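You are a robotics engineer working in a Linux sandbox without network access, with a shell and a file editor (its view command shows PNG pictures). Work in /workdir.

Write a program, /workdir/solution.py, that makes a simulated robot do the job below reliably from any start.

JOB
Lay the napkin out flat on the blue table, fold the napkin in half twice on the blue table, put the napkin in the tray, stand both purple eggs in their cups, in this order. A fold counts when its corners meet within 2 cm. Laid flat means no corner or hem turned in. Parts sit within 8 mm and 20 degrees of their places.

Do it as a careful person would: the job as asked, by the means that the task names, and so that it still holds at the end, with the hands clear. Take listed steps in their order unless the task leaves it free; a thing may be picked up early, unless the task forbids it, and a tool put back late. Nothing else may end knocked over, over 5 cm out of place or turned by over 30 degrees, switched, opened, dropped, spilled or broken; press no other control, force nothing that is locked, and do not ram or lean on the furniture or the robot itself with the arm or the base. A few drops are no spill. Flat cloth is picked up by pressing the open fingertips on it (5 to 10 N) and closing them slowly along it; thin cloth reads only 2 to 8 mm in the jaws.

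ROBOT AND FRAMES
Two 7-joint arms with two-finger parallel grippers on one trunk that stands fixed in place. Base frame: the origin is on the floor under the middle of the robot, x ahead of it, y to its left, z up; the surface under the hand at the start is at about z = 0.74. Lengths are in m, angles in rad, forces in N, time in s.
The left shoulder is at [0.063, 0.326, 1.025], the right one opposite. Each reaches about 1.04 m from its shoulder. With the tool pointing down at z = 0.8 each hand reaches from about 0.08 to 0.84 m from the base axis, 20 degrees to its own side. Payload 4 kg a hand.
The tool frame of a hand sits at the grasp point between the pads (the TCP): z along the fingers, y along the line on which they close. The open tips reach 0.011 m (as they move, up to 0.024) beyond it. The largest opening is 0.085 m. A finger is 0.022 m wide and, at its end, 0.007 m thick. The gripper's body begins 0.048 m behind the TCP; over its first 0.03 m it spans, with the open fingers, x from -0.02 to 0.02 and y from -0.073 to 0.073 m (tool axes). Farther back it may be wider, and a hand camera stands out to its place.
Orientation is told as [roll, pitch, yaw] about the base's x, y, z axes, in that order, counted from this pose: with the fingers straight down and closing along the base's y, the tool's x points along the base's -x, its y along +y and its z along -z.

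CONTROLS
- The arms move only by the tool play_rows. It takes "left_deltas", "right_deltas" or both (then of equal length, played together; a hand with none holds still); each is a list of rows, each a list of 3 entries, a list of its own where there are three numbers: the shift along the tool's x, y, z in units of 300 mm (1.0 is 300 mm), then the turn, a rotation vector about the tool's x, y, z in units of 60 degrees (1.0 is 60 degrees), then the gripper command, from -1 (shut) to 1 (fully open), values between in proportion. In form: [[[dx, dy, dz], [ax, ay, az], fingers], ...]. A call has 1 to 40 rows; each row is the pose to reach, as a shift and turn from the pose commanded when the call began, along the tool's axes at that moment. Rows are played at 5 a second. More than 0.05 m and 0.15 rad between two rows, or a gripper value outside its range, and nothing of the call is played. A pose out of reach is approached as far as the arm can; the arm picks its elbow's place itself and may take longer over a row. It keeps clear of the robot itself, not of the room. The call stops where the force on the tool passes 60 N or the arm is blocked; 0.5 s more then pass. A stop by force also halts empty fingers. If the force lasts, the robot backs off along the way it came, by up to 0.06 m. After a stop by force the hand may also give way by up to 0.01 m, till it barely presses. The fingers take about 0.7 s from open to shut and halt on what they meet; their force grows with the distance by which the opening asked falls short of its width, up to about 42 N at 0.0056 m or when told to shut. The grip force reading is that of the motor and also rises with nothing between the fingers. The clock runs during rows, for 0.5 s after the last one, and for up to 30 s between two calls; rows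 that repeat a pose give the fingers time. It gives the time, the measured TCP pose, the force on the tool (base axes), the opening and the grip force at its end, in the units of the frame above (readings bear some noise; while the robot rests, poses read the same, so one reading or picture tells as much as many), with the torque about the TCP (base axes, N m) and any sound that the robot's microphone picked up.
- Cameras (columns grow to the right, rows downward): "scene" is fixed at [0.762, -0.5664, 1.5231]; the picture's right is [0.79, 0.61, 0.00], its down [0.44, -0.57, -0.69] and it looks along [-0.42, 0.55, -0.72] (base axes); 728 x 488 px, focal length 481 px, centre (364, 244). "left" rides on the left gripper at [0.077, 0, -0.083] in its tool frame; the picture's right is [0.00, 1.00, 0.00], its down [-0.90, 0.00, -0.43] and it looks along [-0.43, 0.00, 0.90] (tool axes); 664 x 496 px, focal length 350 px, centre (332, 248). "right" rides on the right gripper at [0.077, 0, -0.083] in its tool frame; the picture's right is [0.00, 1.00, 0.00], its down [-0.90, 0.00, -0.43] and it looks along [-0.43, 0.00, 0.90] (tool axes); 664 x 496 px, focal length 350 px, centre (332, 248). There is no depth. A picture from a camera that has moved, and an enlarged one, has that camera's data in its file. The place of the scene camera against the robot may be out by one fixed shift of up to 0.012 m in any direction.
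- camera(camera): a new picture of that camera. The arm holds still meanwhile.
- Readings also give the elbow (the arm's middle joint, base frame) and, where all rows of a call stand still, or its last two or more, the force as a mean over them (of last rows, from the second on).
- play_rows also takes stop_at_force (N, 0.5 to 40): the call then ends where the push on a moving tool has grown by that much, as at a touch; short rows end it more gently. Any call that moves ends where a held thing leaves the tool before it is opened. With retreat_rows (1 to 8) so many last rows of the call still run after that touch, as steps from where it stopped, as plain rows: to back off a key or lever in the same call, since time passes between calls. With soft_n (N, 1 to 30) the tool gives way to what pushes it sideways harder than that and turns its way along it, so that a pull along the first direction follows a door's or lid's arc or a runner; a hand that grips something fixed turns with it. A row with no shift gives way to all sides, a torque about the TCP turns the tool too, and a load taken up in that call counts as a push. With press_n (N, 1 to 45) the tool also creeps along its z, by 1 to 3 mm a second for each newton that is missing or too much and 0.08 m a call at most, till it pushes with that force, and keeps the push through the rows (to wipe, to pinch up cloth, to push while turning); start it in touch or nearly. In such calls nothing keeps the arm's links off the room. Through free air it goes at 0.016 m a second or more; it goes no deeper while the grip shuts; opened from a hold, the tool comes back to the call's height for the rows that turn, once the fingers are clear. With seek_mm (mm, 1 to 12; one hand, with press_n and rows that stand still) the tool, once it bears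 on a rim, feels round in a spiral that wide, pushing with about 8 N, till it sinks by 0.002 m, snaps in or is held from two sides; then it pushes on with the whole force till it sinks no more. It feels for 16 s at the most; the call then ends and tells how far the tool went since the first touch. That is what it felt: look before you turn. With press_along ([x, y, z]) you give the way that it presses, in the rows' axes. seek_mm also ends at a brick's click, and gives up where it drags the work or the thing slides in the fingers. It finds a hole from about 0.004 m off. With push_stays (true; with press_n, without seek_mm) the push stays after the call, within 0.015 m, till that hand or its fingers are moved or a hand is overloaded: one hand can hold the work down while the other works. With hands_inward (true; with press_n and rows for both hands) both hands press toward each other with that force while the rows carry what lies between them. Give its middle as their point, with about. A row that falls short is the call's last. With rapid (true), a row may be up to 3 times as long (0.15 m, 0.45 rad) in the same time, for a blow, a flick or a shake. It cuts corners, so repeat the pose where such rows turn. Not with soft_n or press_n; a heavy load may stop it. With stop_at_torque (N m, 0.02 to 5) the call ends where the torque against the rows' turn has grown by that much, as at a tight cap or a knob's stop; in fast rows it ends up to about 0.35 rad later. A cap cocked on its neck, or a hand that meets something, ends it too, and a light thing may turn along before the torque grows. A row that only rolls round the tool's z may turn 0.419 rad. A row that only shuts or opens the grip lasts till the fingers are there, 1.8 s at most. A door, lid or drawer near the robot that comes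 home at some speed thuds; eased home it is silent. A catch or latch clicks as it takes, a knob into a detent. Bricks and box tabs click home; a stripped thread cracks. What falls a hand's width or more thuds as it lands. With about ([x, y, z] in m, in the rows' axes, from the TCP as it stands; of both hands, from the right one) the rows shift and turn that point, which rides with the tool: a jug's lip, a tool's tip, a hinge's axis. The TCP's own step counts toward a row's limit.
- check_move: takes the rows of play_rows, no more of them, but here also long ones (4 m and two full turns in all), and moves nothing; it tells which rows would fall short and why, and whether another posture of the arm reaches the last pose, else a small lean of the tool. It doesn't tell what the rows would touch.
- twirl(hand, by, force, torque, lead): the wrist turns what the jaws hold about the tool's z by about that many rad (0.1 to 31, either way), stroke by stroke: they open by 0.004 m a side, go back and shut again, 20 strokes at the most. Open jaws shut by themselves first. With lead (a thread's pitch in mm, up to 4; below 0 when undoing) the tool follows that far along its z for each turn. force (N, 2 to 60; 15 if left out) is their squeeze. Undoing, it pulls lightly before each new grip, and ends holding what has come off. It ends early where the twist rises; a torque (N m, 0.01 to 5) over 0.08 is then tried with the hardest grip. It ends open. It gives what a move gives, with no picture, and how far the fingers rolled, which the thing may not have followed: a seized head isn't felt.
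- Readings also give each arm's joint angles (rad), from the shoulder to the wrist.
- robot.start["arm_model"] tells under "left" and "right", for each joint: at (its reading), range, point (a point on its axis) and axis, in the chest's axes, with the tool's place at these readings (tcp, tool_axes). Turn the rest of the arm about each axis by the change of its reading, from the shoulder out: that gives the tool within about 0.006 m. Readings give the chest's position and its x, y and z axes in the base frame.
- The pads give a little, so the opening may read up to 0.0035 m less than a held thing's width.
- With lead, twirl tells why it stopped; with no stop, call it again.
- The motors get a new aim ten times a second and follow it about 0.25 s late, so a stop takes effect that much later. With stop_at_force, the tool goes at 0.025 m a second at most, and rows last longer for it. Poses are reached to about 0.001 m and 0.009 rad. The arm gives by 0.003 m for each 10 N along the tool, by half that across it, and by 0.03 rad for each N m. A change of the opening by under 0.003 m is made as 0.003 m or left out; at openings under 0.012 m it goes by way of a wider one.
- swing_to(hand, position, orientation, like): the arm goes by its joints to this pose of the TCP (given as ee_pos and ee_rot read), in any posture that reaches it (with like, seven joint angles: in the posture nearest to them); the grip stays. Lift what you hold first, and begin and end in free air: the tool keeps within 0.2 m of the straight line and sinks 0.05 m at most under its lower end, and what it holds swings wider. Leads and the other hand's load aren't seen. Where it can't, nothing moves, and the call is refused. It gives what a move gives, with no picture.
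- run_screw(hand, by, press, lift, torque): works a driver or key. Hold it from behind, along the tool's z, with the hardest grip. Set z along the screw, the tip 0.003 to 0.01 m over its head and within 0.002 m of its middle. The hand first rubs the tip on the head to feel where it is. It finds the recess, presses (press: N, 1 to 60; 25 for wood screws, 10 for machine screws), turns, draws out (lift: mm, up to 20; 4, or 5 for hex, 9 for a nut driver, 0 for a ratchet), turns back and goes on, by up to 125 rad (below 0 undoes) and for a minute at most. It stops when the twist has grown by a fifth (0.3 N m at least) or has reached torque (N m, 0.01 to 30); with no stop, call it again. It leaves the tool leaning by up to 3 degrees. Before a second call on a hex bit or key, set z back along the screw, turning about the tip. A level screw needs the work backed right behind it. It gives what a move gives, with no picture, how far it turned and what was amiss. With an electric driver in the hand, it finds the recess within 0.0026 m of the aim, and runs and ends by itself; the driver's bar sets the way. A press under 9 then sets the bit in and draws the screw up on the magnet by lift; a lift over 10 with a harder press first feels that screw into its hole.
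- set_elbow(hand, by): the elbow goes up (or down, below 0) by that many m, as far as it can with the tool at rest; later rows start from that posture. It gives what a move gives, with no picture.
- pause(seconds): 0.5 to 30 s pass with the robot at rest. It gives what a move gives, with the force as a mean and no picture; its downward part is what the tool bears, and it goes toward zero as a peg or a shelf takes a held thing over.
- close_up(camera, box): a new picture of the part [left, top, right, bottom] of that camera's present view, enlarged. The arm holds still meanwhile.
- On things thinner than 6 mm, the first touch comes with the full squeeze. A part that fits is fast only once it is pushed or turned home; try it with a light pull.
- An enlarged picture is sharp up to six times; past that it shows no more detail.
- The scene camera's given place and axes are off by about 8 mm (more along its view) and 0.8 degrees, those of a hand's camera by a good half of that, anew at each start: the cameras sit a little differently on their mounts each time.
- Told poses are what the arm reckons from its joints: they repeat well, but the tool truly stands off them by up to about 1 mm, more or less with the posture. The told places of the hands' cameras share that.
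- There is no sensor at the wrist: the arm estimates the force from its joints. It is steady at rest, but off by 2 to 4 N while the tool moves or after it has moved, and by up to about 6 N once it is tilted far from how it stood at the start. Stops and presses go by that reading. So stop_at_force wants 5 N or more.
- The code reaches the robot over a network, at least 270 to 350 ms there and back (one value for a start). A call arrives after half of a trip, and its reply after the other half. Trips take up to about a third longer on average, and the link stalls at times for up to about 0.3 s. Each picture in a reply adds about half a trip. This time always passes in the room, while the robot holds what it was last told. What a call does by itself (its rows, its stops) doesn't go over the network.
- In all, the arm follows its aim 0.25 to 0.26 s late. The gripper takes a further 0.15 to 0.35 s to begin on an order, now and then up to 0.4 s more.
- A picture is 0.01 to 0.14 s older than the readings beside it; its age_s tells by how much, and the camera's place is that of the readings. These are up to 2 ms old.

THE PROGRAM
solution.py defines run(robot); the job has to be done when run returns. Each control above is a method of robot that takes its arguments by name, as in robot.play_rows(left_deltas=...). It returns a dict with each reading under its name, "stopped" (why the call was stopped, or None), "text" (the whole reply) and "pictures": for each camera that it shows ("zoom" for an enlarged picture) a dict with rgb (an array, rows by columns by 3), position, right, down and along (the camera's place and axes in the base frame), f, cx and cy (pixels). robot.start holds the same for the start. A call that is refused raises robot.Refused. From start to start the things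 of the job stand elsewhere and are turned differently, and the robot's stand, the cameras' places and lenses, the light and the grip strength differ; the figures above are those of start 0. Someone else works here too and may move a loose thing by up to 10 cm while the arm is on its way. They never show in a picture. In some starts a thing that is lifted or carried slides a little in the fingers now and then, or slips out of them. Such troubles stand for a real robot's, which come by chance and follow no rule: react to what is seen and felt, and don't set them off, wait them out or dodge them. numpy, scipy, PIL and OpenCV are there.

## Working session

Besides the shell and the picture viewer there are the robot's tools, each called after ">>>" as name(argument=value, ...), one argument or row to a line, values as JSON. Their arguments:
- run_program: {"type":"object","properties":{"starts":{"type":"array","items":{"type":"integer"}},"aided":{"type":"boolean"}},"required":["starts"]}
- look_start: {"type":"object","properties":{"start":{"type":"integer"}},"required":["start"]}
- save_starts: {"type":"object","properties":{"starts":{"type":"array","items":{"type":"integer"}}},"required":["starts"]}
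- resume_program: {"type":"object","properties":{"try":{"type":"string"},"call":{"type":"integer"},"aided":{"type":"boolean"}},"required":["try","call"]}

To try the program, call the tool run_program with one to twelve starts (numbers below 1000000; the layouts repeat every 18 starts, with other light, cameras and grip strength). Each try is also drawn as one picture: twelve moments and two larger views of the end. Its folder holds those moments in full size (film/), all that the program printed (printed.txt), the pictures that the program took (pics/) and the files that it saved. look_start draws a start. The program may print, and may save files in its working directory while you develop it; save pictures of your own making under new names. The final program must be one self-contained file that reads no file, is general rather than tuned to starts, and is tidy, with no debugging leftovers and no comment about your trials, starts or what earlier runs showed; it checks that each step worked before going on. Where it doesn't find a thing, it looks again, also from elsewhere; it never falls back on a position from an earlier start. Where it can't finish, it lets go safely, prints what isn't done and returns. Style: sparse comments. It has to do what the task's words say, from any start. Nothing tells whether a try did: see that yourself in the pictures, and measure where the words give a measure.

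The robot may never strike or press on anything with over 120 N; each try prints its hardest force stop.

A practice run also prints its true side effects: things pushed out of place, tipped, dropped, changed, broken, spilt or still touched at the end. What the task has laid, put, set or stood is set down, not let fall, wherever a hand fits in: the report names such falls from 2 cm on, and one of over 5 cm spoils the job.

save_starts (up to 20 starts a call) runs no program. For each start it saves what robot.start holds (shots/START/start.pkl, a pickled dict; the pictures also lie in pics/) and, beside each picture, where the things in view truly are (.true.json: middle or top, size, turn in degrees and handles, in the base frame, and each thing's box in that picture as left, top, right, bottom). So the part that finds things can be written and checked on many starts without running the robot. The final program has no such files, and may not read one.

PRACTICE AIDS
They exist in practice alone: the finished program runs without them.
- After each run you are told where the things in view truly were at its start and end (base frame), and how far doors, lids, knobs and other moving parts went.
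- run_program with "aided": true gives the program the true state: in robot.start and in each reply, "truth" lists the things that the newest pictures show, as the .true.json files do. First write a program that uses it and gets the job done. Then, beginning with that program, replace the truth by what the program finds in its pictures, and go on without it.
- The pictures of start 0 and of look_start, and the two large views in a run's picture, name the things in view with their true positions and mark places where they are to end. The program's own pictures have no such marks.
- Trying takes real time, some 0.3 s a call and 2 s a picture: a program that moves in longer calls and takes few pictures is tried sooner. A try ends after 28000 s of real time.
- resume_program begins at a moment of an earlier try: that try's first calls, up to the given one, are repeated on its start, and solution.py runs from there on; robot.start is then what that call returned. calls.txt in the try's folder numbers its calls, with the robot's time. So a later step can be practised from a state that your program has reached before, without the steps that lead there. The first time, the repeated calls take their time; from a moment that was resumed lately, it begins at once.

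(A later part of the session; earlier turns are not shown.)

```bash
cd /workdir/dev && cat job2.py && cat dbg.py m10.py m6.py && cat ids.py times.py | cut -c1-300 && head -c 600 cal30.py
```

```text
    # The tray

    def look_at_tray(self):
        """The napkin as it shows in the tray, if it does; finds the tray anew."""
        A = self.arms
        TAG[0] = "tray"  #D
        for aside in ((0, 0), (0.1, 0), (0, 0.1), (0, -0.1)):
            A.travel({"right": aimed("right", v3(self.tray + aside, RIM), 0.62, lean=(-0.25, 0)), "left": self.rest("left")})
            pic = A.shot("right")
            tray = find_tray(pic)
            if tray:
                self.tray, self.tray_way = tray
                cloth = find_cloth_in_tray(pic, *tray)
                placed(A, cloth, self.tray)  #D
                return cloth
        raise GiveUp("the tray was not found")

    def steer(self, pull, lead):
        """Moves the held tip until the napkin's middle, that far behind it, lies on the tray's."""
        A = self.arms
        A.travel({"left": aimed("left", v3(self.tray, RIM), 0.55, lean=(-0.15, 0.45))}, height=1.0)
        aside = 0
        for _ in range(3):
            TAG[0] = "steer"  #D
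            pic, now = A.shot("left"), A.at["right"]
            cloth = find_cloth_in_tray(pic, self.tray, self.tray_way, now.tip[:2])
            if not cloth:
                break
            off = self.tray - now.tip[:2] - lead * unit(cloth.middle - now.tip[:2])
            held_off(A, off)  #D
            if np.linalg.norm(off) < 0.003 or np.linalg.norm(off) > 0.04:
                break
            # The napkin swings as it follows, so its middle makes only a part of a sideways step.
            step = np.clip(aside + 2 * off @ perp(pull), -0.022, 0.022) - aside
            aside += step
            if not A.go(({"right": now.moved(v3(off @ pull * pull + step * perp(pull))).but(yaw=now.yaw + step / 0.16)}, 0.006, 3)):
                break

    def draw_in(self, cloth):
        """Pinches the napkin's folded tip and draws it over the rim, toward the tray's far right corner."""
        A = self.arms
        f = cloth.facing(FAR)
        inward, pull = unit(f[2] - f[0]), unit(self.tray_way - perp(self.tray_way))
        point = f[0] + 0.012 * inward
        grips = [grip_at("right", point, heading(angle(inward) + skew), (-0.026, 0.026), heading(angle(-pull) + skew)) for skew in PI / 2 - np.arange(5) * 0.18]
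        grip = min(grips, key=lambda g: max(awkward(g.pose) + 100 * abs(g.pose.rot[2, 1]), 0.4))
        lead = dist(grip.pose.tip[:2], f.mean(0))
        end = (lead - 0.008) * heading(-PI / 4 - 0.08)

        def at(xy, z, turn):
            place = self.tray + xy[0] * self.tray_way + xy[1] * perp(self.tray_way)
            return {"right": reachable("right", pose(v3(place, z), grip.pose.yaw + grip.turn + turn, 0))}

        if self.pinch({"right": grip}, [(0, 0, 0), (0.007, 0.007, 0)], press=4):
            if self.carry(({"right": A.at["right"].moved(0.02 * UP)}, 0.012), (at((-0.03, 0.2), 0.765, -0.8), 0.012, 6),
                          (at((-0.04, 0.16), 0.79, -0.8), 0.015), (at((-0.045, 0.05), 0.79, -0.8), 0.015), (at((-0.04, -0.028), 0.775, -0.4), 0.015),
                          (at(end + (-0.028, 0.008), 0.76, 0.1), 0.015), (at(end, 0.751, 0), 0.01)):
                self.steer(pull, lead)
        self.let_go(["right"], 0.04)

    def into_tray(self):
        """Folds the napkin and brings it into the tray; takes it out again if it does not lie well there."""
        cloth = self.fold_napkin()
        while self.arms.reply["time"] < PATIENCE + 200:
            self.look_at_tray()
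            self.draw_in(cloth)
            inside = self.look_at_tray()
            if inside and dist(inside.middle, self.tray) < 0.008 and not inside.faults(self.tray_way, self.kind, 0.009):
                return
            if VAR.get("accept") and inside:  #D
                return log("REJECT")  #D
            cloth = inside or self.folded()
            if inside or not self.neat(cloth, 2):
                self.shake_out(cloth)
                cloth = self.fold_napkin()
        raise GiveUp("the napkin would not go into the tray")

    # Eggs

    def egg_scene(self):
        """Rough places of both eggs, and points on the stand and on the tray's rim."""
        A = self.arms
        A.straighten("right")
        eggs = []
        for aside in ((0.08, -0.13), (0.2, -0.13), (-0.05, -0.13), (0.08, 0.2)):
            aim = self.tray + aside
            A.travel({"right": aimed("right", v3(aim, TABLE), 0.68, lean=(-0.3, 0)), "left": self.rest("left")}, height=0.88)
            pic = A.shot("right")
            if aside == (0.08, -0.13):
                self.tray, self.tray_way = find_tray(pic) or (self.tray, self.tray_way)
                plan = Plan(pic, aim - 0.35, aim + 0.35, TABLE + 0.008, 0.003)
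            eggs += [p for p, _ in find_eggs(pic) if all(dist(p, q) > 0.03 for q in eggs)]
            if len(eggs) >= 2:
                break
        r, g, b = plan.rgb.transpose(2, 0, 1)
        stand = plan.opened(g > 1.35 * np.maximum(r, b), 0.012)
        rim = self.over_tray(plan.grid, 0.002) & ~self.over_tray(plan.grid, -0.008)
        return eggs, [np.insert(plan.grid[stand], 2, TABLE + 0.015, 1), np.insert(plan.grid[rim], 2, RIM, 1)]

    def egg_view(self, near):
        pic = self.arms.shot("right")
        return [(pic["position"], outline) for p, outline in find_eggs(pic, near[2]) if dist(p, near) < 0.025][:1]

    def egg_views(self, near):
        """The egg's outlines from two sides and from above."""
        across = perp(unit((near - SHOULDER["right"])[:2]))
        views = []
        for lean in (0.5, -0.5, 0):
            self.arms.travel({"right": aimed("right", near, 0.26, lean=lean * across - (0.1, 0))}, height=0.86)
            views += self.egg_view(near)
        return views

    def look_at_cups(self):
        A = self.arms
        for far, within in ((0.3, 0.04), (0.55, 0.15), (0.3, 0.04)):
            near = self.cups.mean(0)
            A.travel({"right": aimed("right", v3(near, CUP_TOP), far, lean=(-0.18, 0))}, height=0.88)
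            pic = A.shot("right")
            eggs = [next((cup for cup in self.cups if dist(cup, p[:2]) < 0.009), p) for p, _ in find_eggs(pic)]
            cups = find_cups(pic, near, within, eggs)
            log("cups", cups)  #D
            if cups is not None:
                self.cups = cups
                if dist(cups.mean(0), near) < 0.02 and within < 0.1:
                    return
        raise GiveUp("the cups were not found")

    def move_egg(self, egg, views, cup, tops, others):
        """Takes the egg to the cup in the best way that the arm can do; tells whether there was one."""
        A = self.arms
        rims = [np.insert(c + 0.0235 * WAYS, 2, CUP_TOP, 1) for c in self.cups]
        domes = [np.insert(p[:2] + r * WAYS, 2, SEAT + z, 1) for p in others for r, z in ((0.021, 0.008), (0.016, 0.02), (0.011, 0.026), (0.005, 0.028))]
        relief = Relief(np.vstack(tops + rims + domes))
        options = [(worth - sum(dist(grip.wrist, p.wrist) < 0.02 and abs(grip.yaw - p.yaw) < 0.3 for p in self.tried) - 2 * (z > 0.85), grip, end, z)
                   for worth, grip, end in ways_to_cup(egg, cup, relief) for z in (0.804, 0.855)]
        options.sort(key=lambda option: -option[0])
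        for worth, grip, end, z in options[:40] + options[40::25]:
            across = [{"right": p.but(tip=v3(p.tip, z), width=EGG_SHUT)} for p in (grip, end)]
            path = [row["right"] for row in between(*across, 0.015)]
            if (all(ease(p, relief) > 0 for p in [grip.back(0.04), grip.back(0.08), *path, end.back(0.04), end.back(0.08)])
                    and (z > 0.85 or all(dist(p.tip[:2], q[:2]) > 0.052 for p in path for q in others))):
                approach = A.way_to({"right": grip.back(0.08)}, 0.88)
                log("  try", round(worth, 2), grip.tip, grip.yaw, grip.lean, end.tip, end.yaw, end.lean, z)  #D
                if A.can(*approach, {"right": grip}, *across, {"right": end}):
                    break
        else:
            return False
        self.tried.append(grip)
        A.go(*approach)
        last = self.egg_view(egg.middle)
        seen = last and fit_egg(views + last, egg.middle)
        if not seen or dist(seen.middle, egg.middle) > 0.003 or seen.axis @ egg.axis < 0.95:
            return True
        if A.go(({"right": grip}, 0.02), stop_at_force=12):
            A.play([{"right": grip.but(width=w)} for w in (0.052, 0.045, EGG_SHUT, EGG_SHUT)])
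            log("  grip", A.reply["time"], A.width("right"), A.reply["right_grasp_force"], A.reply["right_joint angles"])  #D
            if A.width("right") > EGG_SHUT + 0.002 and A.go((across[0], 0.012), (across[1], 0.02), (across[1], 1, 2)):
                A.go(({"right": end}, 0.01), stop_at_force=12)
                log("  set", A.reply["time"], A.width("right"), A.force("right"), A.reply["right_joint angles"])  #D
            elif A.width("right") > EGG_SHUT + 0.002:
                A.go((across[0], 0.02), ({"right": grip.but(width=EGG_SHUT)}, 0.012))
            A.play([{"right": A.at["right"].but(width=w)} for w in [0.046] * 8 + [0.052] * 4 + [EGG_OPEN] * 3])
        A.go(({"right": A.at["right"].back(0.08)}, 0.02))
        return True

    def stand_eggs(self):
        self.tried = []
        for _ in range(12):
            places, tops = self.egg_scene()
            self.look_at_cups()
            cup_of = [next((k for k in (0, 1) if dist(p[:2], self.cups[k]) < 0.02), None) for p in places]
            log("EGGS", self.arms.reply["time"], np.array(places), cup_of, egg_truth(self.arms))  #D
            standing = 0
            for i in sorted(range(len(places)), key=lambda i: (cup_of[i] is None, dist(places[i][:2], self.tray))):
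                views = self.egg_views(places[i])
                egg = fit_egg(views, places[i])
                if egg and cup_of[i] is not None and egg.axis[2] > 0.975 and egg.middle[2] < SEAT + 0.004:
                    standing += 1
                elif egg:
                    cup = self.cups[cup_of[i] if cup_of[i] is not None else int(0 in cup_of)]
                    if self.move_egg(egg, views, cup, tops, [p for p in places if p is not places[i]]):
                        break
            if standing == 2:
                return
        raise GiveUp("the eggs would not both stand in their cups")


VAR, SID = {}, [0]
RES = "0"


def report(tag, A, cloth, k=None):
    T = nap(A.seen)
    c = np.array(T["own_corners"]) if T else np.zeros((4, 3))
    out = []
    for q in (cloth.points() if cloth else []):
        j = int(np.argmin(np.linalg.norm(c[:, :2] - q.p, axis=1)))
        if (q.match > 0.55 or dist(c[j, :2], q.p) < 0.008) and (k is None or dist(k.p, q.p) < 0.03):
            d = np.round((q.p - c[j, :2]) * 1000).astype(int)
            out.append(f"c{j}k{q.kind}:{q.match:.2f}({d[0]},{d[1]})")
    if tag == "close":
        return log("  close", *out)
    log(tag, A.reply["time"], T and T["lies_open"], "top", T and T["top_z"], [round(dist(c[i], c[i - 1]) * 1000) for i in range(4)], "z", np.round((c[:, 2] - TABLE) * 1000).astype(int),
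        cloth and f"area {cloth.area / SIDE ** 2:.3f} {'' if cloth.whole else 'CUT'}", *out)


def run(robot):
    import traceback, pickle
    try:
        main(robot)
    except Exception:
        log("CRASH", traceback.format_exc())
    pickle.dump(DUMP, open("dump.pkl", "wb"))


def gaps(tag, A):
    T = nap(A.seen)
    if T:
        c = np.array(T["own_corners"])
        d = sorted(round(dist(p, q) * 1000) for p, q in itertools.combinations(c, 2))
        log(tag, A.reply["time"], "open", T["lies_open"], "gap", d[:2] if T["lies_open"] > 0.38 else d[-1])


REF = []


def corners(tag, A, shoot=False, cam="left"):
    if shoot:
        TAG[0] = tag
        A.shot(cam)
    T = nap(A.seen)
    if T:
        c = np.array(T["own_corners"])
        q = np.stack([(c[:, :2] - REF[0]) @ REF[1], (c[:, :2] - REF[0]) @ REF[2], c[:, 2] - TABLE], 1)
        log("  @" + tag, str(np.round(q * 1000).astype(int).tolist()).replace(" ", ""), round(1000 * max(dist(p, q) for p in c for q in c)),
            round(1000 * max(dist(p[:2], q[:2]) for p in c for q in c)), [A.width(h) for h in HANDS if A.width(h) < 0.02])


def egg_truth(A):
    return [(t["centre"], t["yaw"], t["tilt"]) for t in A.seen.get("truth", []) if t["name"] == "purple egg"]


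def hung(tag, A, along, origin=None, cam="left"):
    TAG[0] = tag
    A.shot(cam)
    T = nap(A.seen)
    if T:
        c = np.array(T["own_corners"])
        o = np.mean([A.at[h].tip[:2] for h in HANDS], 0) if origin is None else origin
        q = np.stack([(c[:, :2] - o) @ along, (c[:, :2] - o) @ perp(along), c[:, 2] - TABLE], 1)
        log("  @" + tag, str(np.round(q * 1000).astype(int).tolist()).replace(" ", ""), [A.width(h) for h in HANDS if A.width(h) < 0.02])


def placed(A, cloth, tray):
    T, tr = nap(A.seen), next((t for t in A.seen.get("truth", []) if "tray" in t["name"]), None)
    if cloth and T and tr:
        c = np.array((tr.get("centre") or tr.get("top") or tr["top_centre"])[:2])
        C = np.array(T["own_corners"])
        log("TRAY", A.reply["time"], "gap", round(1000 * max(dist(p, q) for p in C for q in C)), "open", T["lies_open"], "true off", np.rint((np.array(T["centre"][:2]) - c) * 1000), "seen", np.rint((cloth.middle - tray) * 1000))


def resumed(robot):
    J = Job(robot); A = J.arms
    t = min(CAL, key=lambda t: abs(t - robot.start["time"]))
    log("resumed", robot.start["time"], t)
    l, r, J.cups, J.tray, J.tray_way = map(np.array, CAL[t])
    A.mount, J.edge = {"left": l, "right": r}, J.tray[0] - 0.205
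    J.site = np.array([max(J.edge + 0.05, 0.31) + SIDE / 2, J.tray[1] + 0.38])
    return J, A


def stag(tag, A, inward, cam="right"):
    """corners relative to the lowest-index bottom layer, in layer order by the first look"""
    TAG[0] = tag
    A.shot(cam)
    T = nap(A.seen)
    if T:
        c = np.array(T["own_corners"])
        o = c[np.argmin(c[:, 2])] if not VAR.get("o") else c[VAR["o"][0]]
        VAR.setdefault("o", [int(np.argmin(c[:, 2]))])
        q = np.stack([(c - o)[:, :2] @ inward, (c - o)[:, :2] @ perp(inward), c[:, 2] - o[2]], 1)
        log("  @" + tag, str(np.round(q * 1000).astype(int).tolist()).replace(" ", ""), round(1000 * max(dist(p, q) for p in c for q in c)), [A.width(h) for h in HANDS if A.width(h) < 0.02])




P = {}


def held_off(A, off):
    T, tr = nap(A.seen), next((t for t in A.seen.get("truth", []) if "tray" in t["name"]), None)
    if T and tr:
        c = np.array((tr.get("centre") or tr.get("top") or tr["top_centre"])[:2])
        C = np.array(T["own_corners"])
        log("  @held", "gap", round(1000 * max(dist(p, q) for p in C for q in C)), "true", np.rint((np.array(T["centre"][:2]) - c) * 1000), "seen", np.rint(-off * 1000), "yaw", T.get("yaw"))
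    else:
        log("  @held seen", np.rint(-off * 1000))


MARK = {}


def mark(A, origin, along, pairs):
    T = nap(A.seen)
    MARK.clear()
    if T:
        c = np.array(T["own_corners"])
        a = (c[:, :2] - origin) @ along
        moving, fixed = [i for i in range(4) if a[i] < -0.17], [i for i in range(4) if a[i] >= -0.17]
        if pairs:
            moving.sort(key=lambda i: -c[i, 1]); fixed.sort(key=lambda i: -c[i, 1])
        else:
            moving.sort(key=lambda i: -c[i, 2]); fixed.sort(key=lambda i: c[i, 2]); fixed = fixed[:1] * 2 + fixed[1:]
        MARK.update(c=c, along=along, moving=moving, fixed=fixed)


def pair(tag, A, shoot=False, cam="left"):
    if shoot:
        TAG[0] = tag
        A.shot(cam)
    T = nap(A.seen)
    if T and MARK:
        c, al = np.array(T["own_corners"]), MARK["along"]
        M = np.array([v3(al), v3(perp(al)), UP])
        f = lambda v: str(np.rint(M @ v * 1000).astype(int).tolist()).replace(" ", "")
        log("  @" + tag, *[f(c[i] - c[j]) for i, j in zip(MARK["moving"], MARK["fixed"])], "B", *[f(c[j] - MARK["c"][j]) for j in MARK["fixed"][-2:]], [A.width(h) for h in HANDS if A.width(h) < 0.02])


def main(robot):
    J, A, sid = known(robot)
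    VAR.update(limit=330, accept=1, edge=1, short=0.07, aim=(1, 2)[sid % 2])
    J.shake_out = J.open_up = lambda cloth: 1 / 0
    try:
        J.into_tray()
    except ZeroDivisionError:
        pass


def main(robot):
    J = Job(robot); A = J.arms
    J.survey()
    VAR.update(limit=620, accept=1)
    flatten = J.flatten

    def first():
        J.flatten = flatten
        square = flatten()
        VAR["redo"] = A.reply["time"] < 215
        return square

    J.flatten = first
    J.into_tray()
    if A.reply["time"] < 420:
        J.stand_eggs()
        log("DONE", A.reply["time"])
IDS = {0.4801: 0, 0.4424: 1, 0.5073: 2, 0.5342: 3, 0.4969: 4, 0.4972: 5, 0.4214: 6, 0.4389: 7, 0.5307: 8, 0.4503: 9, 0.4653: 10, 0.4111: 11, 0.504: 12, 0.476: 13, 0.4333: 14, 0.5033: 15, 0.448: 16, 0.5254: 17}
MOUNTS = {16: [[-0.0023, 0.0028, -0.0056, 0.0017, -0.0, 0.0003], [-0.0009, 0.0122, -0.0006, -0.0002, -0.0009, -0.004], [0.5248, -0.2465], [0.5248, -0.3147]], 9: [[-0.0007, 0.003, 0.0081, -0.0008, 0.0048, -0.004], [-0.0009, -0.0013, -0.0076, -0.0028, -0.0, -0.0014], [0.5249, -0.0452], [0.5249, -0.113
TRAYS = [(.452,-.18),(.452,-.23),(.402,-.23),(.552,-.13),(.502,-.23),(.452,-.13),(.502,-.23),(.502,-.23),(.502,-.28),(.402,-.08),(.402,-.13),(.502,-.18),(.402,-.18),(.502,-.18),(.402,-.23),(.552,-.08),(.402,-.28),(.552,-.23)]


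def quick(J, sid, swing=True):
    A = J.arms
    if sid not in MOUNTS:
        return J.survey()
    m = MOUNTS[sid]
    A.mount, J.cups = {"left": np.array(m[0]), "right": np.array(m[1])}, np.array(m[2:])
    J.tray, J.tray_way, J.edge = np.array(TRAYS[sid]), np.array([1.0, 0]), TRAYS[sid][0] - 0.205
    J.site = np.array([max(J.edge + 0.05, 0.31) + SIDE / 2, J.tray[1] + 0.38])
    if swing:
        A.swing("right", pose([0.45, -0.28, 1.02], PI, OPEN))
        A.swing("left", pose([0.45, 0.26, 1.02], PI, OPEN))
CAL = {133.3: [[-0.0008, -0.002, -0.009, 0.0014, -0.0048, 0.0113], [-0.0051, 0.0027, 0.0038, -0.0032, 0.0027, -0.0043], [[0.5742, -0.0964], [0.5743, -0.1649]], [0.45, -0.131], [1.0, 0.0]], 156.3: [[-0.0008, -0.0035, -0.0037, -0.0004, 0.0027, -0.0033], [0.001, 0.0019, -0.0052, 0.0003, 0.0006, -0.0081


KNOWN = {(0.4328, 0.1915, 1.1021): [18, [-0.0008, -0.0035, -0.0037, -0.0004, 0.0027, -0.0033], [0.001, 0.0019, -0.0052, 0.0003, 0.0006, -0.0081], [[0.5762, -0.1458], [0.5763, -0.2142]], [0.452, -0.18], [1.0, 0.0]], (0.3679, 0.1152, 1.1663): [19, [-0.0023, -0.0061, -0.0041, 0.002, 0.0024, 0.001], [0.0077, 0.004, 0.0004, 0.003, -0.0005, 0.0044], [[0.5757, -0.1965], [0.5757, -0.2648]], [0.452, -0.231], [1.0, 0.0]], (0.4326, 0.191, 1.1335): [20, [0.0023, 0.0015, 0.006, 0.0025, -0.0024, 0.001], [-0.0037, 0.0051, -0.0042, -0.0041, -0.0044, -0.0045], [[0.5262, -0.1956], [0.5263, -0.2641]], [0.402, 
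```

```bash
cd /workdir/dev && sed -n '/def fold_once/,/def open_up/p' job_v68.py; echo -------; sed -n '/def fold_once/,/def open_up/p' job_v75.py; cat egg.py | head -120; cat fq.sh sm.sh t32.py mk.py
```

```text
    def fold_once(self, square):
        """Lifts the napkin by its middle line, so that it hangs doubled, and lays it down aslant with the hems trailing."""
        A = self.arms
        left = max(range(4), key=lambda i: square[i][1] + square[i - 1][1])
        grips, half = {}, VAR["rows"] * CHECK + 0.001
        more = (2 - VAR["rows"]) * 0.012
        for h, i in (("left", left), ("right", left - 2)):
            hem, along = (square[i] + square[i - 1]) / 2, unit(square[i] - square[i - 1])
            grips[h] = grip_at(h, hem + 0.018 * perp(along) + (0.0015, 0), along, (-half, half), heading(angle(along) + SLANT))
        if not self.pinch(grips, [(w, w, 0) for w in (0, 0.001, 0.002)], most=0.0055, step=0.004, press=9):
            return self.let_go()
        held, trail = dict(A.at), heading(SLANT)
        VAR.get("film") and hung("pinched", A, np.array([1.0, 0]))  #D
        start, turn = np.mean([p.tip[:2] for p in held.values()], 0), PI / 2 + SLANT - angle(held["left"].tip - held["right"].tip)
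        goal = self.site + (0.02, -0.02) - trail * (0.064 + more / 2)
        # The left hand has to reach the far end upright for the second fold.
        goal[0] -= np.clip(dist(goal + (0.19, 0), SHOULDER["left"][:2]) - 0.675, 0, 0.022)
        over = goal + trail * 0.25

        def at(middle, z, part=1.0):
            spin = Rot.from_rotvec(UP * turn * part)
            return {h: reachable(h, pose(spin.apply(p.tip - v3(start, TABLE)) * (0.993, 0.993, 1) + v3(middle, TABLE + z), p.yaw + turn * part, 0))
                    for h, p in held.items()}

        swing = [(at(start + (over - start) * t, 0.189 + more, t), 0.025) for t in (0, 0.25, 0.5, 0.75, 1)]
        if self.carry((at(start, 0.03, 0), 0.01)) and self.carry(*swing, (at(over, 0.174 + more), 1, 2), (at(over, 0.174 + more), 1, 6)):
            VAR.get("film") and hung("hung", A, trail)  #D
            log("  hung", [A.width(h) for h in HANDS])  #D
            # A brisk start makes the hems land trailing rather than tucked under.
            A.play([at(goal + trail * d, z) for d, z in ((0.15, 0.146 + more), (0.07, 0.09 + more * 0.6), (0.035, 0.045), (0.02, 0.025), (0, 0.01))], rapid=True)
            if not A.reply["stopped"]:
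                VAR.get("film") and hung("landed", A, trail)  #D
                now = {h: A.at[h].but(width=0.03) for h in HANDS}
                A.play([now] * 4 + between(now, {h: p.moved(v3(-trail * 0.04)) for h, p in now.items()}, 0.015))
        self.let_go()

    def fold_twice(self, frame, within):
        """Turns the far end of the doubled napkin over onto its near end, the left hand that far within the open side."""
        A = self.arms
        ends, goals = {"left": frame[2], "right": frame[1]}, {"left": frame[3], "right": frame[0]}
        along = unit(goals["left"] - ends["left"])
        across = -perp(along)
        inset, lean = {"left": within, "right": -0.016}, {"left": 0.16, "right": -0.36}
        REF[:] = goals["left"], along, across  #D
        corners("start", A)  #D

        def at(h, p, z, width=0.0, tilt=0.0):
            tip = v3(p - across * inset[h], TABLE + z)
            q = grounded(reachable(h, pose(tip, fit_yaw(h, p, angle(across) + PI, 0, 2 * PI), width, across * lean[h])))
            return q.but(lean=q.lean - along * tilt)

        def over(t, z):
            return {h: at(h, ends[h] + along * 0.038 + (goals[h] - ends[h] + 0.0095 * across - 0.068 * along) * t, z) for h in HANDS}

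        def both_layers():
            log("  widths", [A.width(h) for h in HANDS])  #D
            return A.width("left") > 0.0022

        grips = {h: Grip(at(h, ends[h] + along * 0.0165, 0.001, 0.043, 0.05), along, 0) for h in HANDS}
        if not (self.pinch(grips, [(0, 0, 1)], {"left": 0.0022, "right": HELD})
                and self.carry((over(0.08, 0.04), 0.025), (over(0.2, 0.08), 0.025), (over(0.2, 0.08), 1, 2)) and both_layers()):
            A.go((over(0, 0.004), 0.015))
            self.stroke({h: -along for h in HANDS}, 0.06)
            return self.let_go()
        corners("lifted", A, True)  #D
        arc = [(over(t, z), 0.025) for t, z in ((0.3, 0.095), (0.5, 0.11), (0.75, 0.085), (0.9, 0.045))]
        if not self.carry(*arc, (over(1, 0.01), 0.015)):
            return self.let_go()
        corners("carried", A, True)  #D
        A.play([{h: A.at[h].but(width=OPEN) for h in HANDS}] * 3)
        corners("opened", A, True)  #D
        self.sweep({h: at(h, goals[h] - along * 0.06, 0.004) for h in HANDS}, along)
        corners("swept", A, True)  #D

        def on_corner(d, z):
            return {"left": at("left", goals["left"] - along * d + across * (within - d), z)}

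        A.go({"right": self.rest("right")})
        A.go(on_corner(0.05, 0.05), (on_corner(0.04, 0.018), 0.015), (on_corner(0.016, 0.012), 0.008))
        A.play([{"left": A.at["left"]}] * 6, press_n=6)
        A.go({"left": A.at["left"].back(0.06).but(width=OPEN)})
        corners("pressed", A, True)  #D

    def folded(self):
        """Looks how often the napkin is folded with its corners meeting; gives that, or None, and its frame from the first crease on."""
        TAG[0] = "folded"  #D
        cloth = self.overview()
        gaps("FOLD", self.arms)  #D
        return cloth.folds(-heading(SLANT)), cloth

    def open_up(self, cloth):
-------
    def fold_once(self, square):
        """Turns the far half over onto the near half; gives the napkin as it lies then."""
        f = begun_at(square, FAR)
        hem = unit(f[1] - f[0])
        mark(self.arms, f[3], unit(f[3] - f[0]), [(f[0], f[3]), (f[1], f[2])])  #D
        inset = min((VAR["inset"], 0.04, 0.03), key=lambda d: max(awkward(grip_at("right", f[0] + d * hem, -FAR).pose), 0.4))
        self.flip(*({"left": p - VAR["inset"] * hem, "right": q + inset * hem} for p, q in (f[1::-1], f[2:])), 1)
        cloth = self.folded()
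        for _ in range(VAR.get("mends", 1)):
            faults = cloth.folds(FAR) == 1 and cloth.faults(FAR, self.kind)
            if faults:
                self.mend(cloth, faults)
                cloth = self.folded()
        return cloth

    def gather(self, grips, hands):
        """Presses the fingers down and shuts those of the given hands by sweeping the outer finger in."""
        A = self.arms
        now = dict(A.at)
        A.play([{h: now[h].but(width=now[h].width * f).moved(v3(g.inward) * now[h].width / 2 * (1 - f)) if h in hands else now[h] for h, g in grips.items()}
                for f in [1] * 4 + list(np.linspace(1, 0.35, 6)) + [0] * 3], press_n=7)

    def turn_end(self, f, within):
        """Takes the right end of the doubled napkin over to its left end; the right hand raises it, so that the left gets both layers."""
        A = self.arms
        along, across = unit(f[2] - f[3]), unit(f[0] + f[1] - f[2] - f[3])
        ends = {"left": (f[3] + within * across, f[2] + within * across), "right": (f[0] - 0.016 * across, f[1] - 0.016 * across)}

        def at(h, back, t, z, width=0.0):
            start, goal = ends[h]
            tip = v3(start + along * (0.038 - width / 2) + (goal - start - VAR["short"] * along) * t, TABLE + z)
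            return grounded(pose(tip, fit_yaw(h, start, angle(across) + PI, 0, 2 * PI), width, across * (VAR["apart"] * (h == "right") - back)))

        def strain(back):
            near, far = dist(at("left", back, 1, 0).wrist, SHOULDER["left"]), dist(at("right", back, 0, 0).wrist, SHOULDER["right"])
            return max(0.25 - near, far - REACH, 0) + 0.01 * abs(back - 0.16)

        def over(t, z, hands=HANDS):
            return {h: in_reach(h, at(h, back, t, z), along) or reachable(h, at(h, back, t, z).but(lean=np.zeros(2))) for h in hands}

        back = min(np.arange(0, 0.45, 0.02), key=strain)
        grips = {h: Grip(p.but(lean=p.lean - 0.05 * along), along, 0) for h in HANDS for p in [at(h, back, 0, 0.001, 0.043)]}
        log("  back", back, strain(back), room({h: g.pose for h, g in grips.items()}), over(1, 0.01)["right"].lean)  #D
        A.travel({h: g.pose.back(0.04) for h, g in grips.items()}, ({h: g.pose.back(0.005) for h, g in grips.items()}, 0.03), height=0.78)
        self.gather(grips, ["right"])
        A.go(({"right": A.at["right"].moved(v3(-0.004 * across, VAR["raise"]))}, 0.01))
        pair("raised", A, True)  #D
        self.gather({"left": grips["left"]}, ["left"])
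        log("  pinch2", [A.width(h) for h in HANDS])  #D
        hands = HANDS
        if VAR["early"]:
            hands = ["left"]
            self.let_go(["right"], 0.04)
            A.travel({"right": self.rest("right")})
        self.carry((over(0.08, 0.04, hands), 0.025), (over(0.2, 0.08, hands), 0.025), (over(0.2, 0.08, hands), 1, 2))
        pair("lifted", A, True)  #D
        arc = [(over(t, z, hands), 0.025) for t, z in ((0.3, 0.095), (0.5, 0.11), (0.75, 0.085), (0.9, 0.045))]
        arrived = self.carry(*arc, (over(1, 0.01, hands), 0.015))
        pair("carried", A, True)  #D
        self.let_go(hands, OPEN)
        return arrived

    def fold_twice(self, cloth):
        """Turns the right end of the doubled napkin over onto its left end; gives the napkin as it lies then."""
        f = cloth.facing(FAR)
        across = unit(f[0] + f[1] - f[2] - f[3])
        mark(self.arms, f[2], unit(f[2] - f[3]), None)  #D
        if self.turn_end(f, 0.055):
            self.neat(self.folded(), 2)  #D
            self.press_down({"left": f[2]}, {"left": unit(across + unit(f[3] - f[2]))}, 0.012)
        return self.folded()

    def open_up(self, cloth):


EGG_OPEN, EGG_SHUT = 0.062, 0.038
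# The hand as boxes: spans along the tool's x and y, and back from the fingertips.
HAND_BOXES = (((-0.011, 0.011), (0.031, 0.039), (0.003, 0.04)), ((-0.014, 0.014), (0.031, 0.06), (0.04, 0.07)),
              ((-0.02, 0.02), (0.0, 0.07), (0.072, 0.11)), ((-0.054, 0.1), (0.0, 0.02), (0.1, 0.14)),
              ((-0.046, 0.1), (0.0, 0.046), (0.14, 0.18)), ((-0.046, 0.046), (0.0, 0.046), (0.18, 0.38)))
HAND_POINTS = np.array([(x, s * y, -z) for box in HAND_BOXES for s in (1, -1)
                        for x, y, z in itertools.product(*(np.linspace(a, b, 2 + int((b - a) / 0.014)) for a, b in box))])


class Relief:
    """The heights of what stands on the table, from points on its tops, with sloping flanks for a margin."""

    def __init__(self, tops, res=0.002):
        self.res, self.lo, self.size = res, tops.min(0)[:2] - 0.03, ((np.ptp(tops, axis=0)[:2] + 0.06) / res).astype(int)
        heights = np.full(self.size, TABLE)
        np.maximum.at(heights, self.cells(tops), tops[:, 2])
        self.heights = ndimage.grey_dilation(heights, structure=-5 * res * np.maximum(np.hypot(*np.mgrid[-8:9, -8:9]) - 1.5, 0))

    def cells(self, points):
        return tuple(np.clip(np.rint((points[:, :2] - self.lo) / self.res).astype(int), 0, self.size - 1).T)

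    def gap(self, points):
        return (points[:, 2] - self.heights[self.cells(points)]).min()


def ease(p, relief):
    """How well the right hand can take this pose, by its reach, its wrist's bend and twist and its room; below zero it cannot."""
    arm, rot = p.wrist - SHOULDER["right"], p.rot
    reach = np.linalg.norm(arm)
    if not 0.29 < reach < REACH:
        return -9
    dip = math.acos((reach ** 2 + FOREARM ** 2 - UPPER_ARM ** 2) / (2 * reach * FOREARM))
    x, y, z = Rot.from_rotvec(dip * v3(perp(unit(arm[:2])))).apply(arm / reach) @ rot
    bend, twist, gap = math.acos(z), math.atan2(y, x), relief.gap(p.tip + HAND_POINTS @ rot.T)
    if not (0.45 < bend < 1.9 and abs(twist) < 2.45 and gap > 0.001):
        return -9
    return (3 + 50 * min(gap, 0.012) - 2 * abs(reach - 0.55) - 0.5 * (bend - 1.25) ** 2 - 0.1 * twist ** 2
            - 0.6 * p.lean @ p.lean - abs(rot[2, 1]))


def egg_grips(egg, pitch, width, level=0.25):
    """Poses that close across the egg's axis, with the fingers at that angle to it."""
    side = unit(np.cross(UP, egg.axis) + (0, 1e-6, 0))
    frame = np.stack([np.cross(side, egg.axis), side, egg.axis], 1)
    for rot in frame @ Rot.from_euler("ZY", [(angle(w), pitch) for w in WAYS]).as_matrix() @ FLIP:
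        if rot[2, 2] < -0.66 and abs(rot[2, 1]) < level:
            p = pose_of(egg.middle + 0.008 * rot[:, 2], rot, width)
            yield p.but(yaw=fit_yaw("right", p.tip, p.yaw, 0, 2 * PI))


def ways_to_cup(egg, cup, relief):
    """Pairs of a grip and a pose at the cup, each with its worth; a lying egg may be left aslant there, to be taken anew."""
    goals = [(0, Egg(v3(cup, SEAT), UP))]
    if egg.axis[2] < 0.5:
        goals += [(2 * tilt, Egg(v3(cup + 0.003 * way, SEAT - 0.001), v3(way * math.sin(tilt), math.cos(tilt))))
                  for tilt in (0.8, 1.05) for way in WAYS[::2]]
    for pitch in np.arange(-7, 8) * PI / 12:
        grips = [(ease(p, relief), p) for p in egg_grips(egg, pitch, EGG_OPEN)]
        ends = [(ease(p, relief) - cost, p) for cost, goal in goals for p in egg_grips(goal, pitch, EGG_SHUT, 0.01)] if grips else []
        for (a, grip), (b, end) in itertools.product(grips, ends):
            if min(a, b) > -5:
                yield a + b - 0.1 * abs(end.yaw - grip.yaw), grip, end
#!/bin/bash
for r in "$@"; do echo "== $(basename $r)"; awk '/^VARIANT/{s=1; printf "\n"; next} /^REDO/{print; s=0} /^CYCLE/{s=0; printf "%s ", $2} /^SLIDE/{printf "slide "} /!|Error|^TRAY|REJECT|DONE/{print; next} s{print}' $r/log.txt | grep -E "${F:-^w|^slide|@(carried|look)|FOLD|MEND|corner|missed|lost|!|Error|TRAY|REDO|REJECT|DONE}" | awk '!(p==$0){print} {p=$0}' | sed -E "s/ \[\]//; s/\('(l|r)[a-z]+', \[([^]]*)\], [0-9.]+, /(\1 \2 /g; s/\.0\b//g; s/'//g; s/, /,/g; s/  corner (l|r)[a-z]+/ \1/; s/ open / /" | awk '{ if ($0 ~ /^ [lr] |^FOLD|^MEND|^REDO/) printf " %s", $0; else printf "\n%s", $0 } END {print ""}' | cut -c1-250; done
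#!/bin/bash
# one-line story of each run
for r in "$@"; do echo "== $(basename $r) $(grep -E "^(CYCLE|FOLD|REDO|TRAY|DONE|  folds|  lost|.*GiveUp:|.*Error)" $r/log.txt | sed -E 's/^CYCLE (\S+).*/\1/; s/^FOLD ([0-9]+)\S* open (\S+) gap /| F@\1 \2 /; s/^  folds /v/; s/^TRAY ([0-9]+)\S* /| TRAY@\1 /; s/\.0\b//g; s/, /,/g; s/ +/ /g; s/true off/t/; s/open //; s/^REDO.*/| REDO/' | tr '\n' ' ')"; done
from dv import *
T=[]
for r in sys.argv[1:]:
    ds=[d for d in pics(r)]
    i=[k for k,d in enumerate(ds) if d['tag']=='lifted']
    if not i: continue
    i=i[0]; f0=[d for d in ds[:i] if d['tag']=='folded'][0]; aft=[d for d in ds[i:] if d['tag']=='folded'][:2]
    c=np.array(f0['nap']['centre'][:2])
    row=[tile(f0,0.42,400,c)[75:325]]
    for d in ds[i:i+2]:
        row.append(cv2.resize(np.array(Image.open(d['file']).convert('RGB')),(333,250),interpolation=cv2.INTER_AREA))
    for d in aft: row.append(tile(d,0.26,250,np.array(d['nap']['centre'][:2])))
    cv2.putText(row[0],f0['name'],(2,11),0,0.4,(255,255,255),1)
    T.append(np.hstack(row))
sheet(T,1)
"""kinematic mock: mk.py sid 'code using J, A'"""
import pickle, json, sys, os, runpy, numpy as np, math
from scipy.spatial.transform import Rotation as Rot
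F=np.diag([-1.,1,-1])
class Robot:
    class Refused(Exception): pass
    def __init__(s,n):
        s.start=pickle.load(open(f'/workdir/shots/{n}/start.pkl','rb')); s.r=dict(s.start,stopped=None,text='')
    def play_rows(s,rapid=False,**k):
        for h in ('left','right'):
            rows=k.get(h+'_deltas')
            if not rows: continue
            assert len(rows)<=40
            R=Rot.from_euler('xyz',s.r[h+'_ee_rot']).as_matrix()@F; p=np.array(s.r[h+'_ee_pos']); q0,Q0=p,R; n=len(rows)
            for d,a,g in rows:
                q=p+R@np.array(d)*0.3; Q=R@Rot.from_rotvec(np.array(a)*math.pi/3).as_matrix()
                assert np.linalg.norm(q-q0)<0.05*(1+2*rapid) and Rot.from_matrix(Q0.T@Q).magnitude()<0.15*(1+2*rapid)
                q0,Q0=q,Q
            s.r[h+'_ee_pos']=q.tolist(); s.r[h+'_ee_rot']=Rot.from_matrix(Q@F).as_euler('xyz').tolist(); s.r[h+'_gripper_width']=max(0.003,(g+1)/2*0.085)
        s.r['time']+=n*0.2+0.9
        print(round(s.r['time'],1),n,*[np.round(s.r[h+'_ee_pos']+s.r[h+'_ee_rot']+[s.r[h+'_gripper_width']],3).tolist() for h in ('left','right') if h+'_deltas' in k],*[x for x in k if 'deltas' not in x])
        return dict(s.r)
    def swing_to(s,hand,position,orientation,like=None):
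        s.r[hand+'_ee_pos']=position; s.r[hand+'_ee_rot']=orientation; return dict(s.r)
    def close_up(s,camera,box): return dict(pictures={'zoom':s.start['pictures'][camera]})
os.chdir('/tmp'); open('log.txt','w')
G=runpy.run_path('/workdir/solution.py'); G=G['run'].__globals__
sid=int(sys.argv[1]); G['J']=J=G['Job'](Robot(sid)); G['A']=J.arms; G['quick'](J,sid); J.arms.seen={}
exec(sys.argv[2],G)
```

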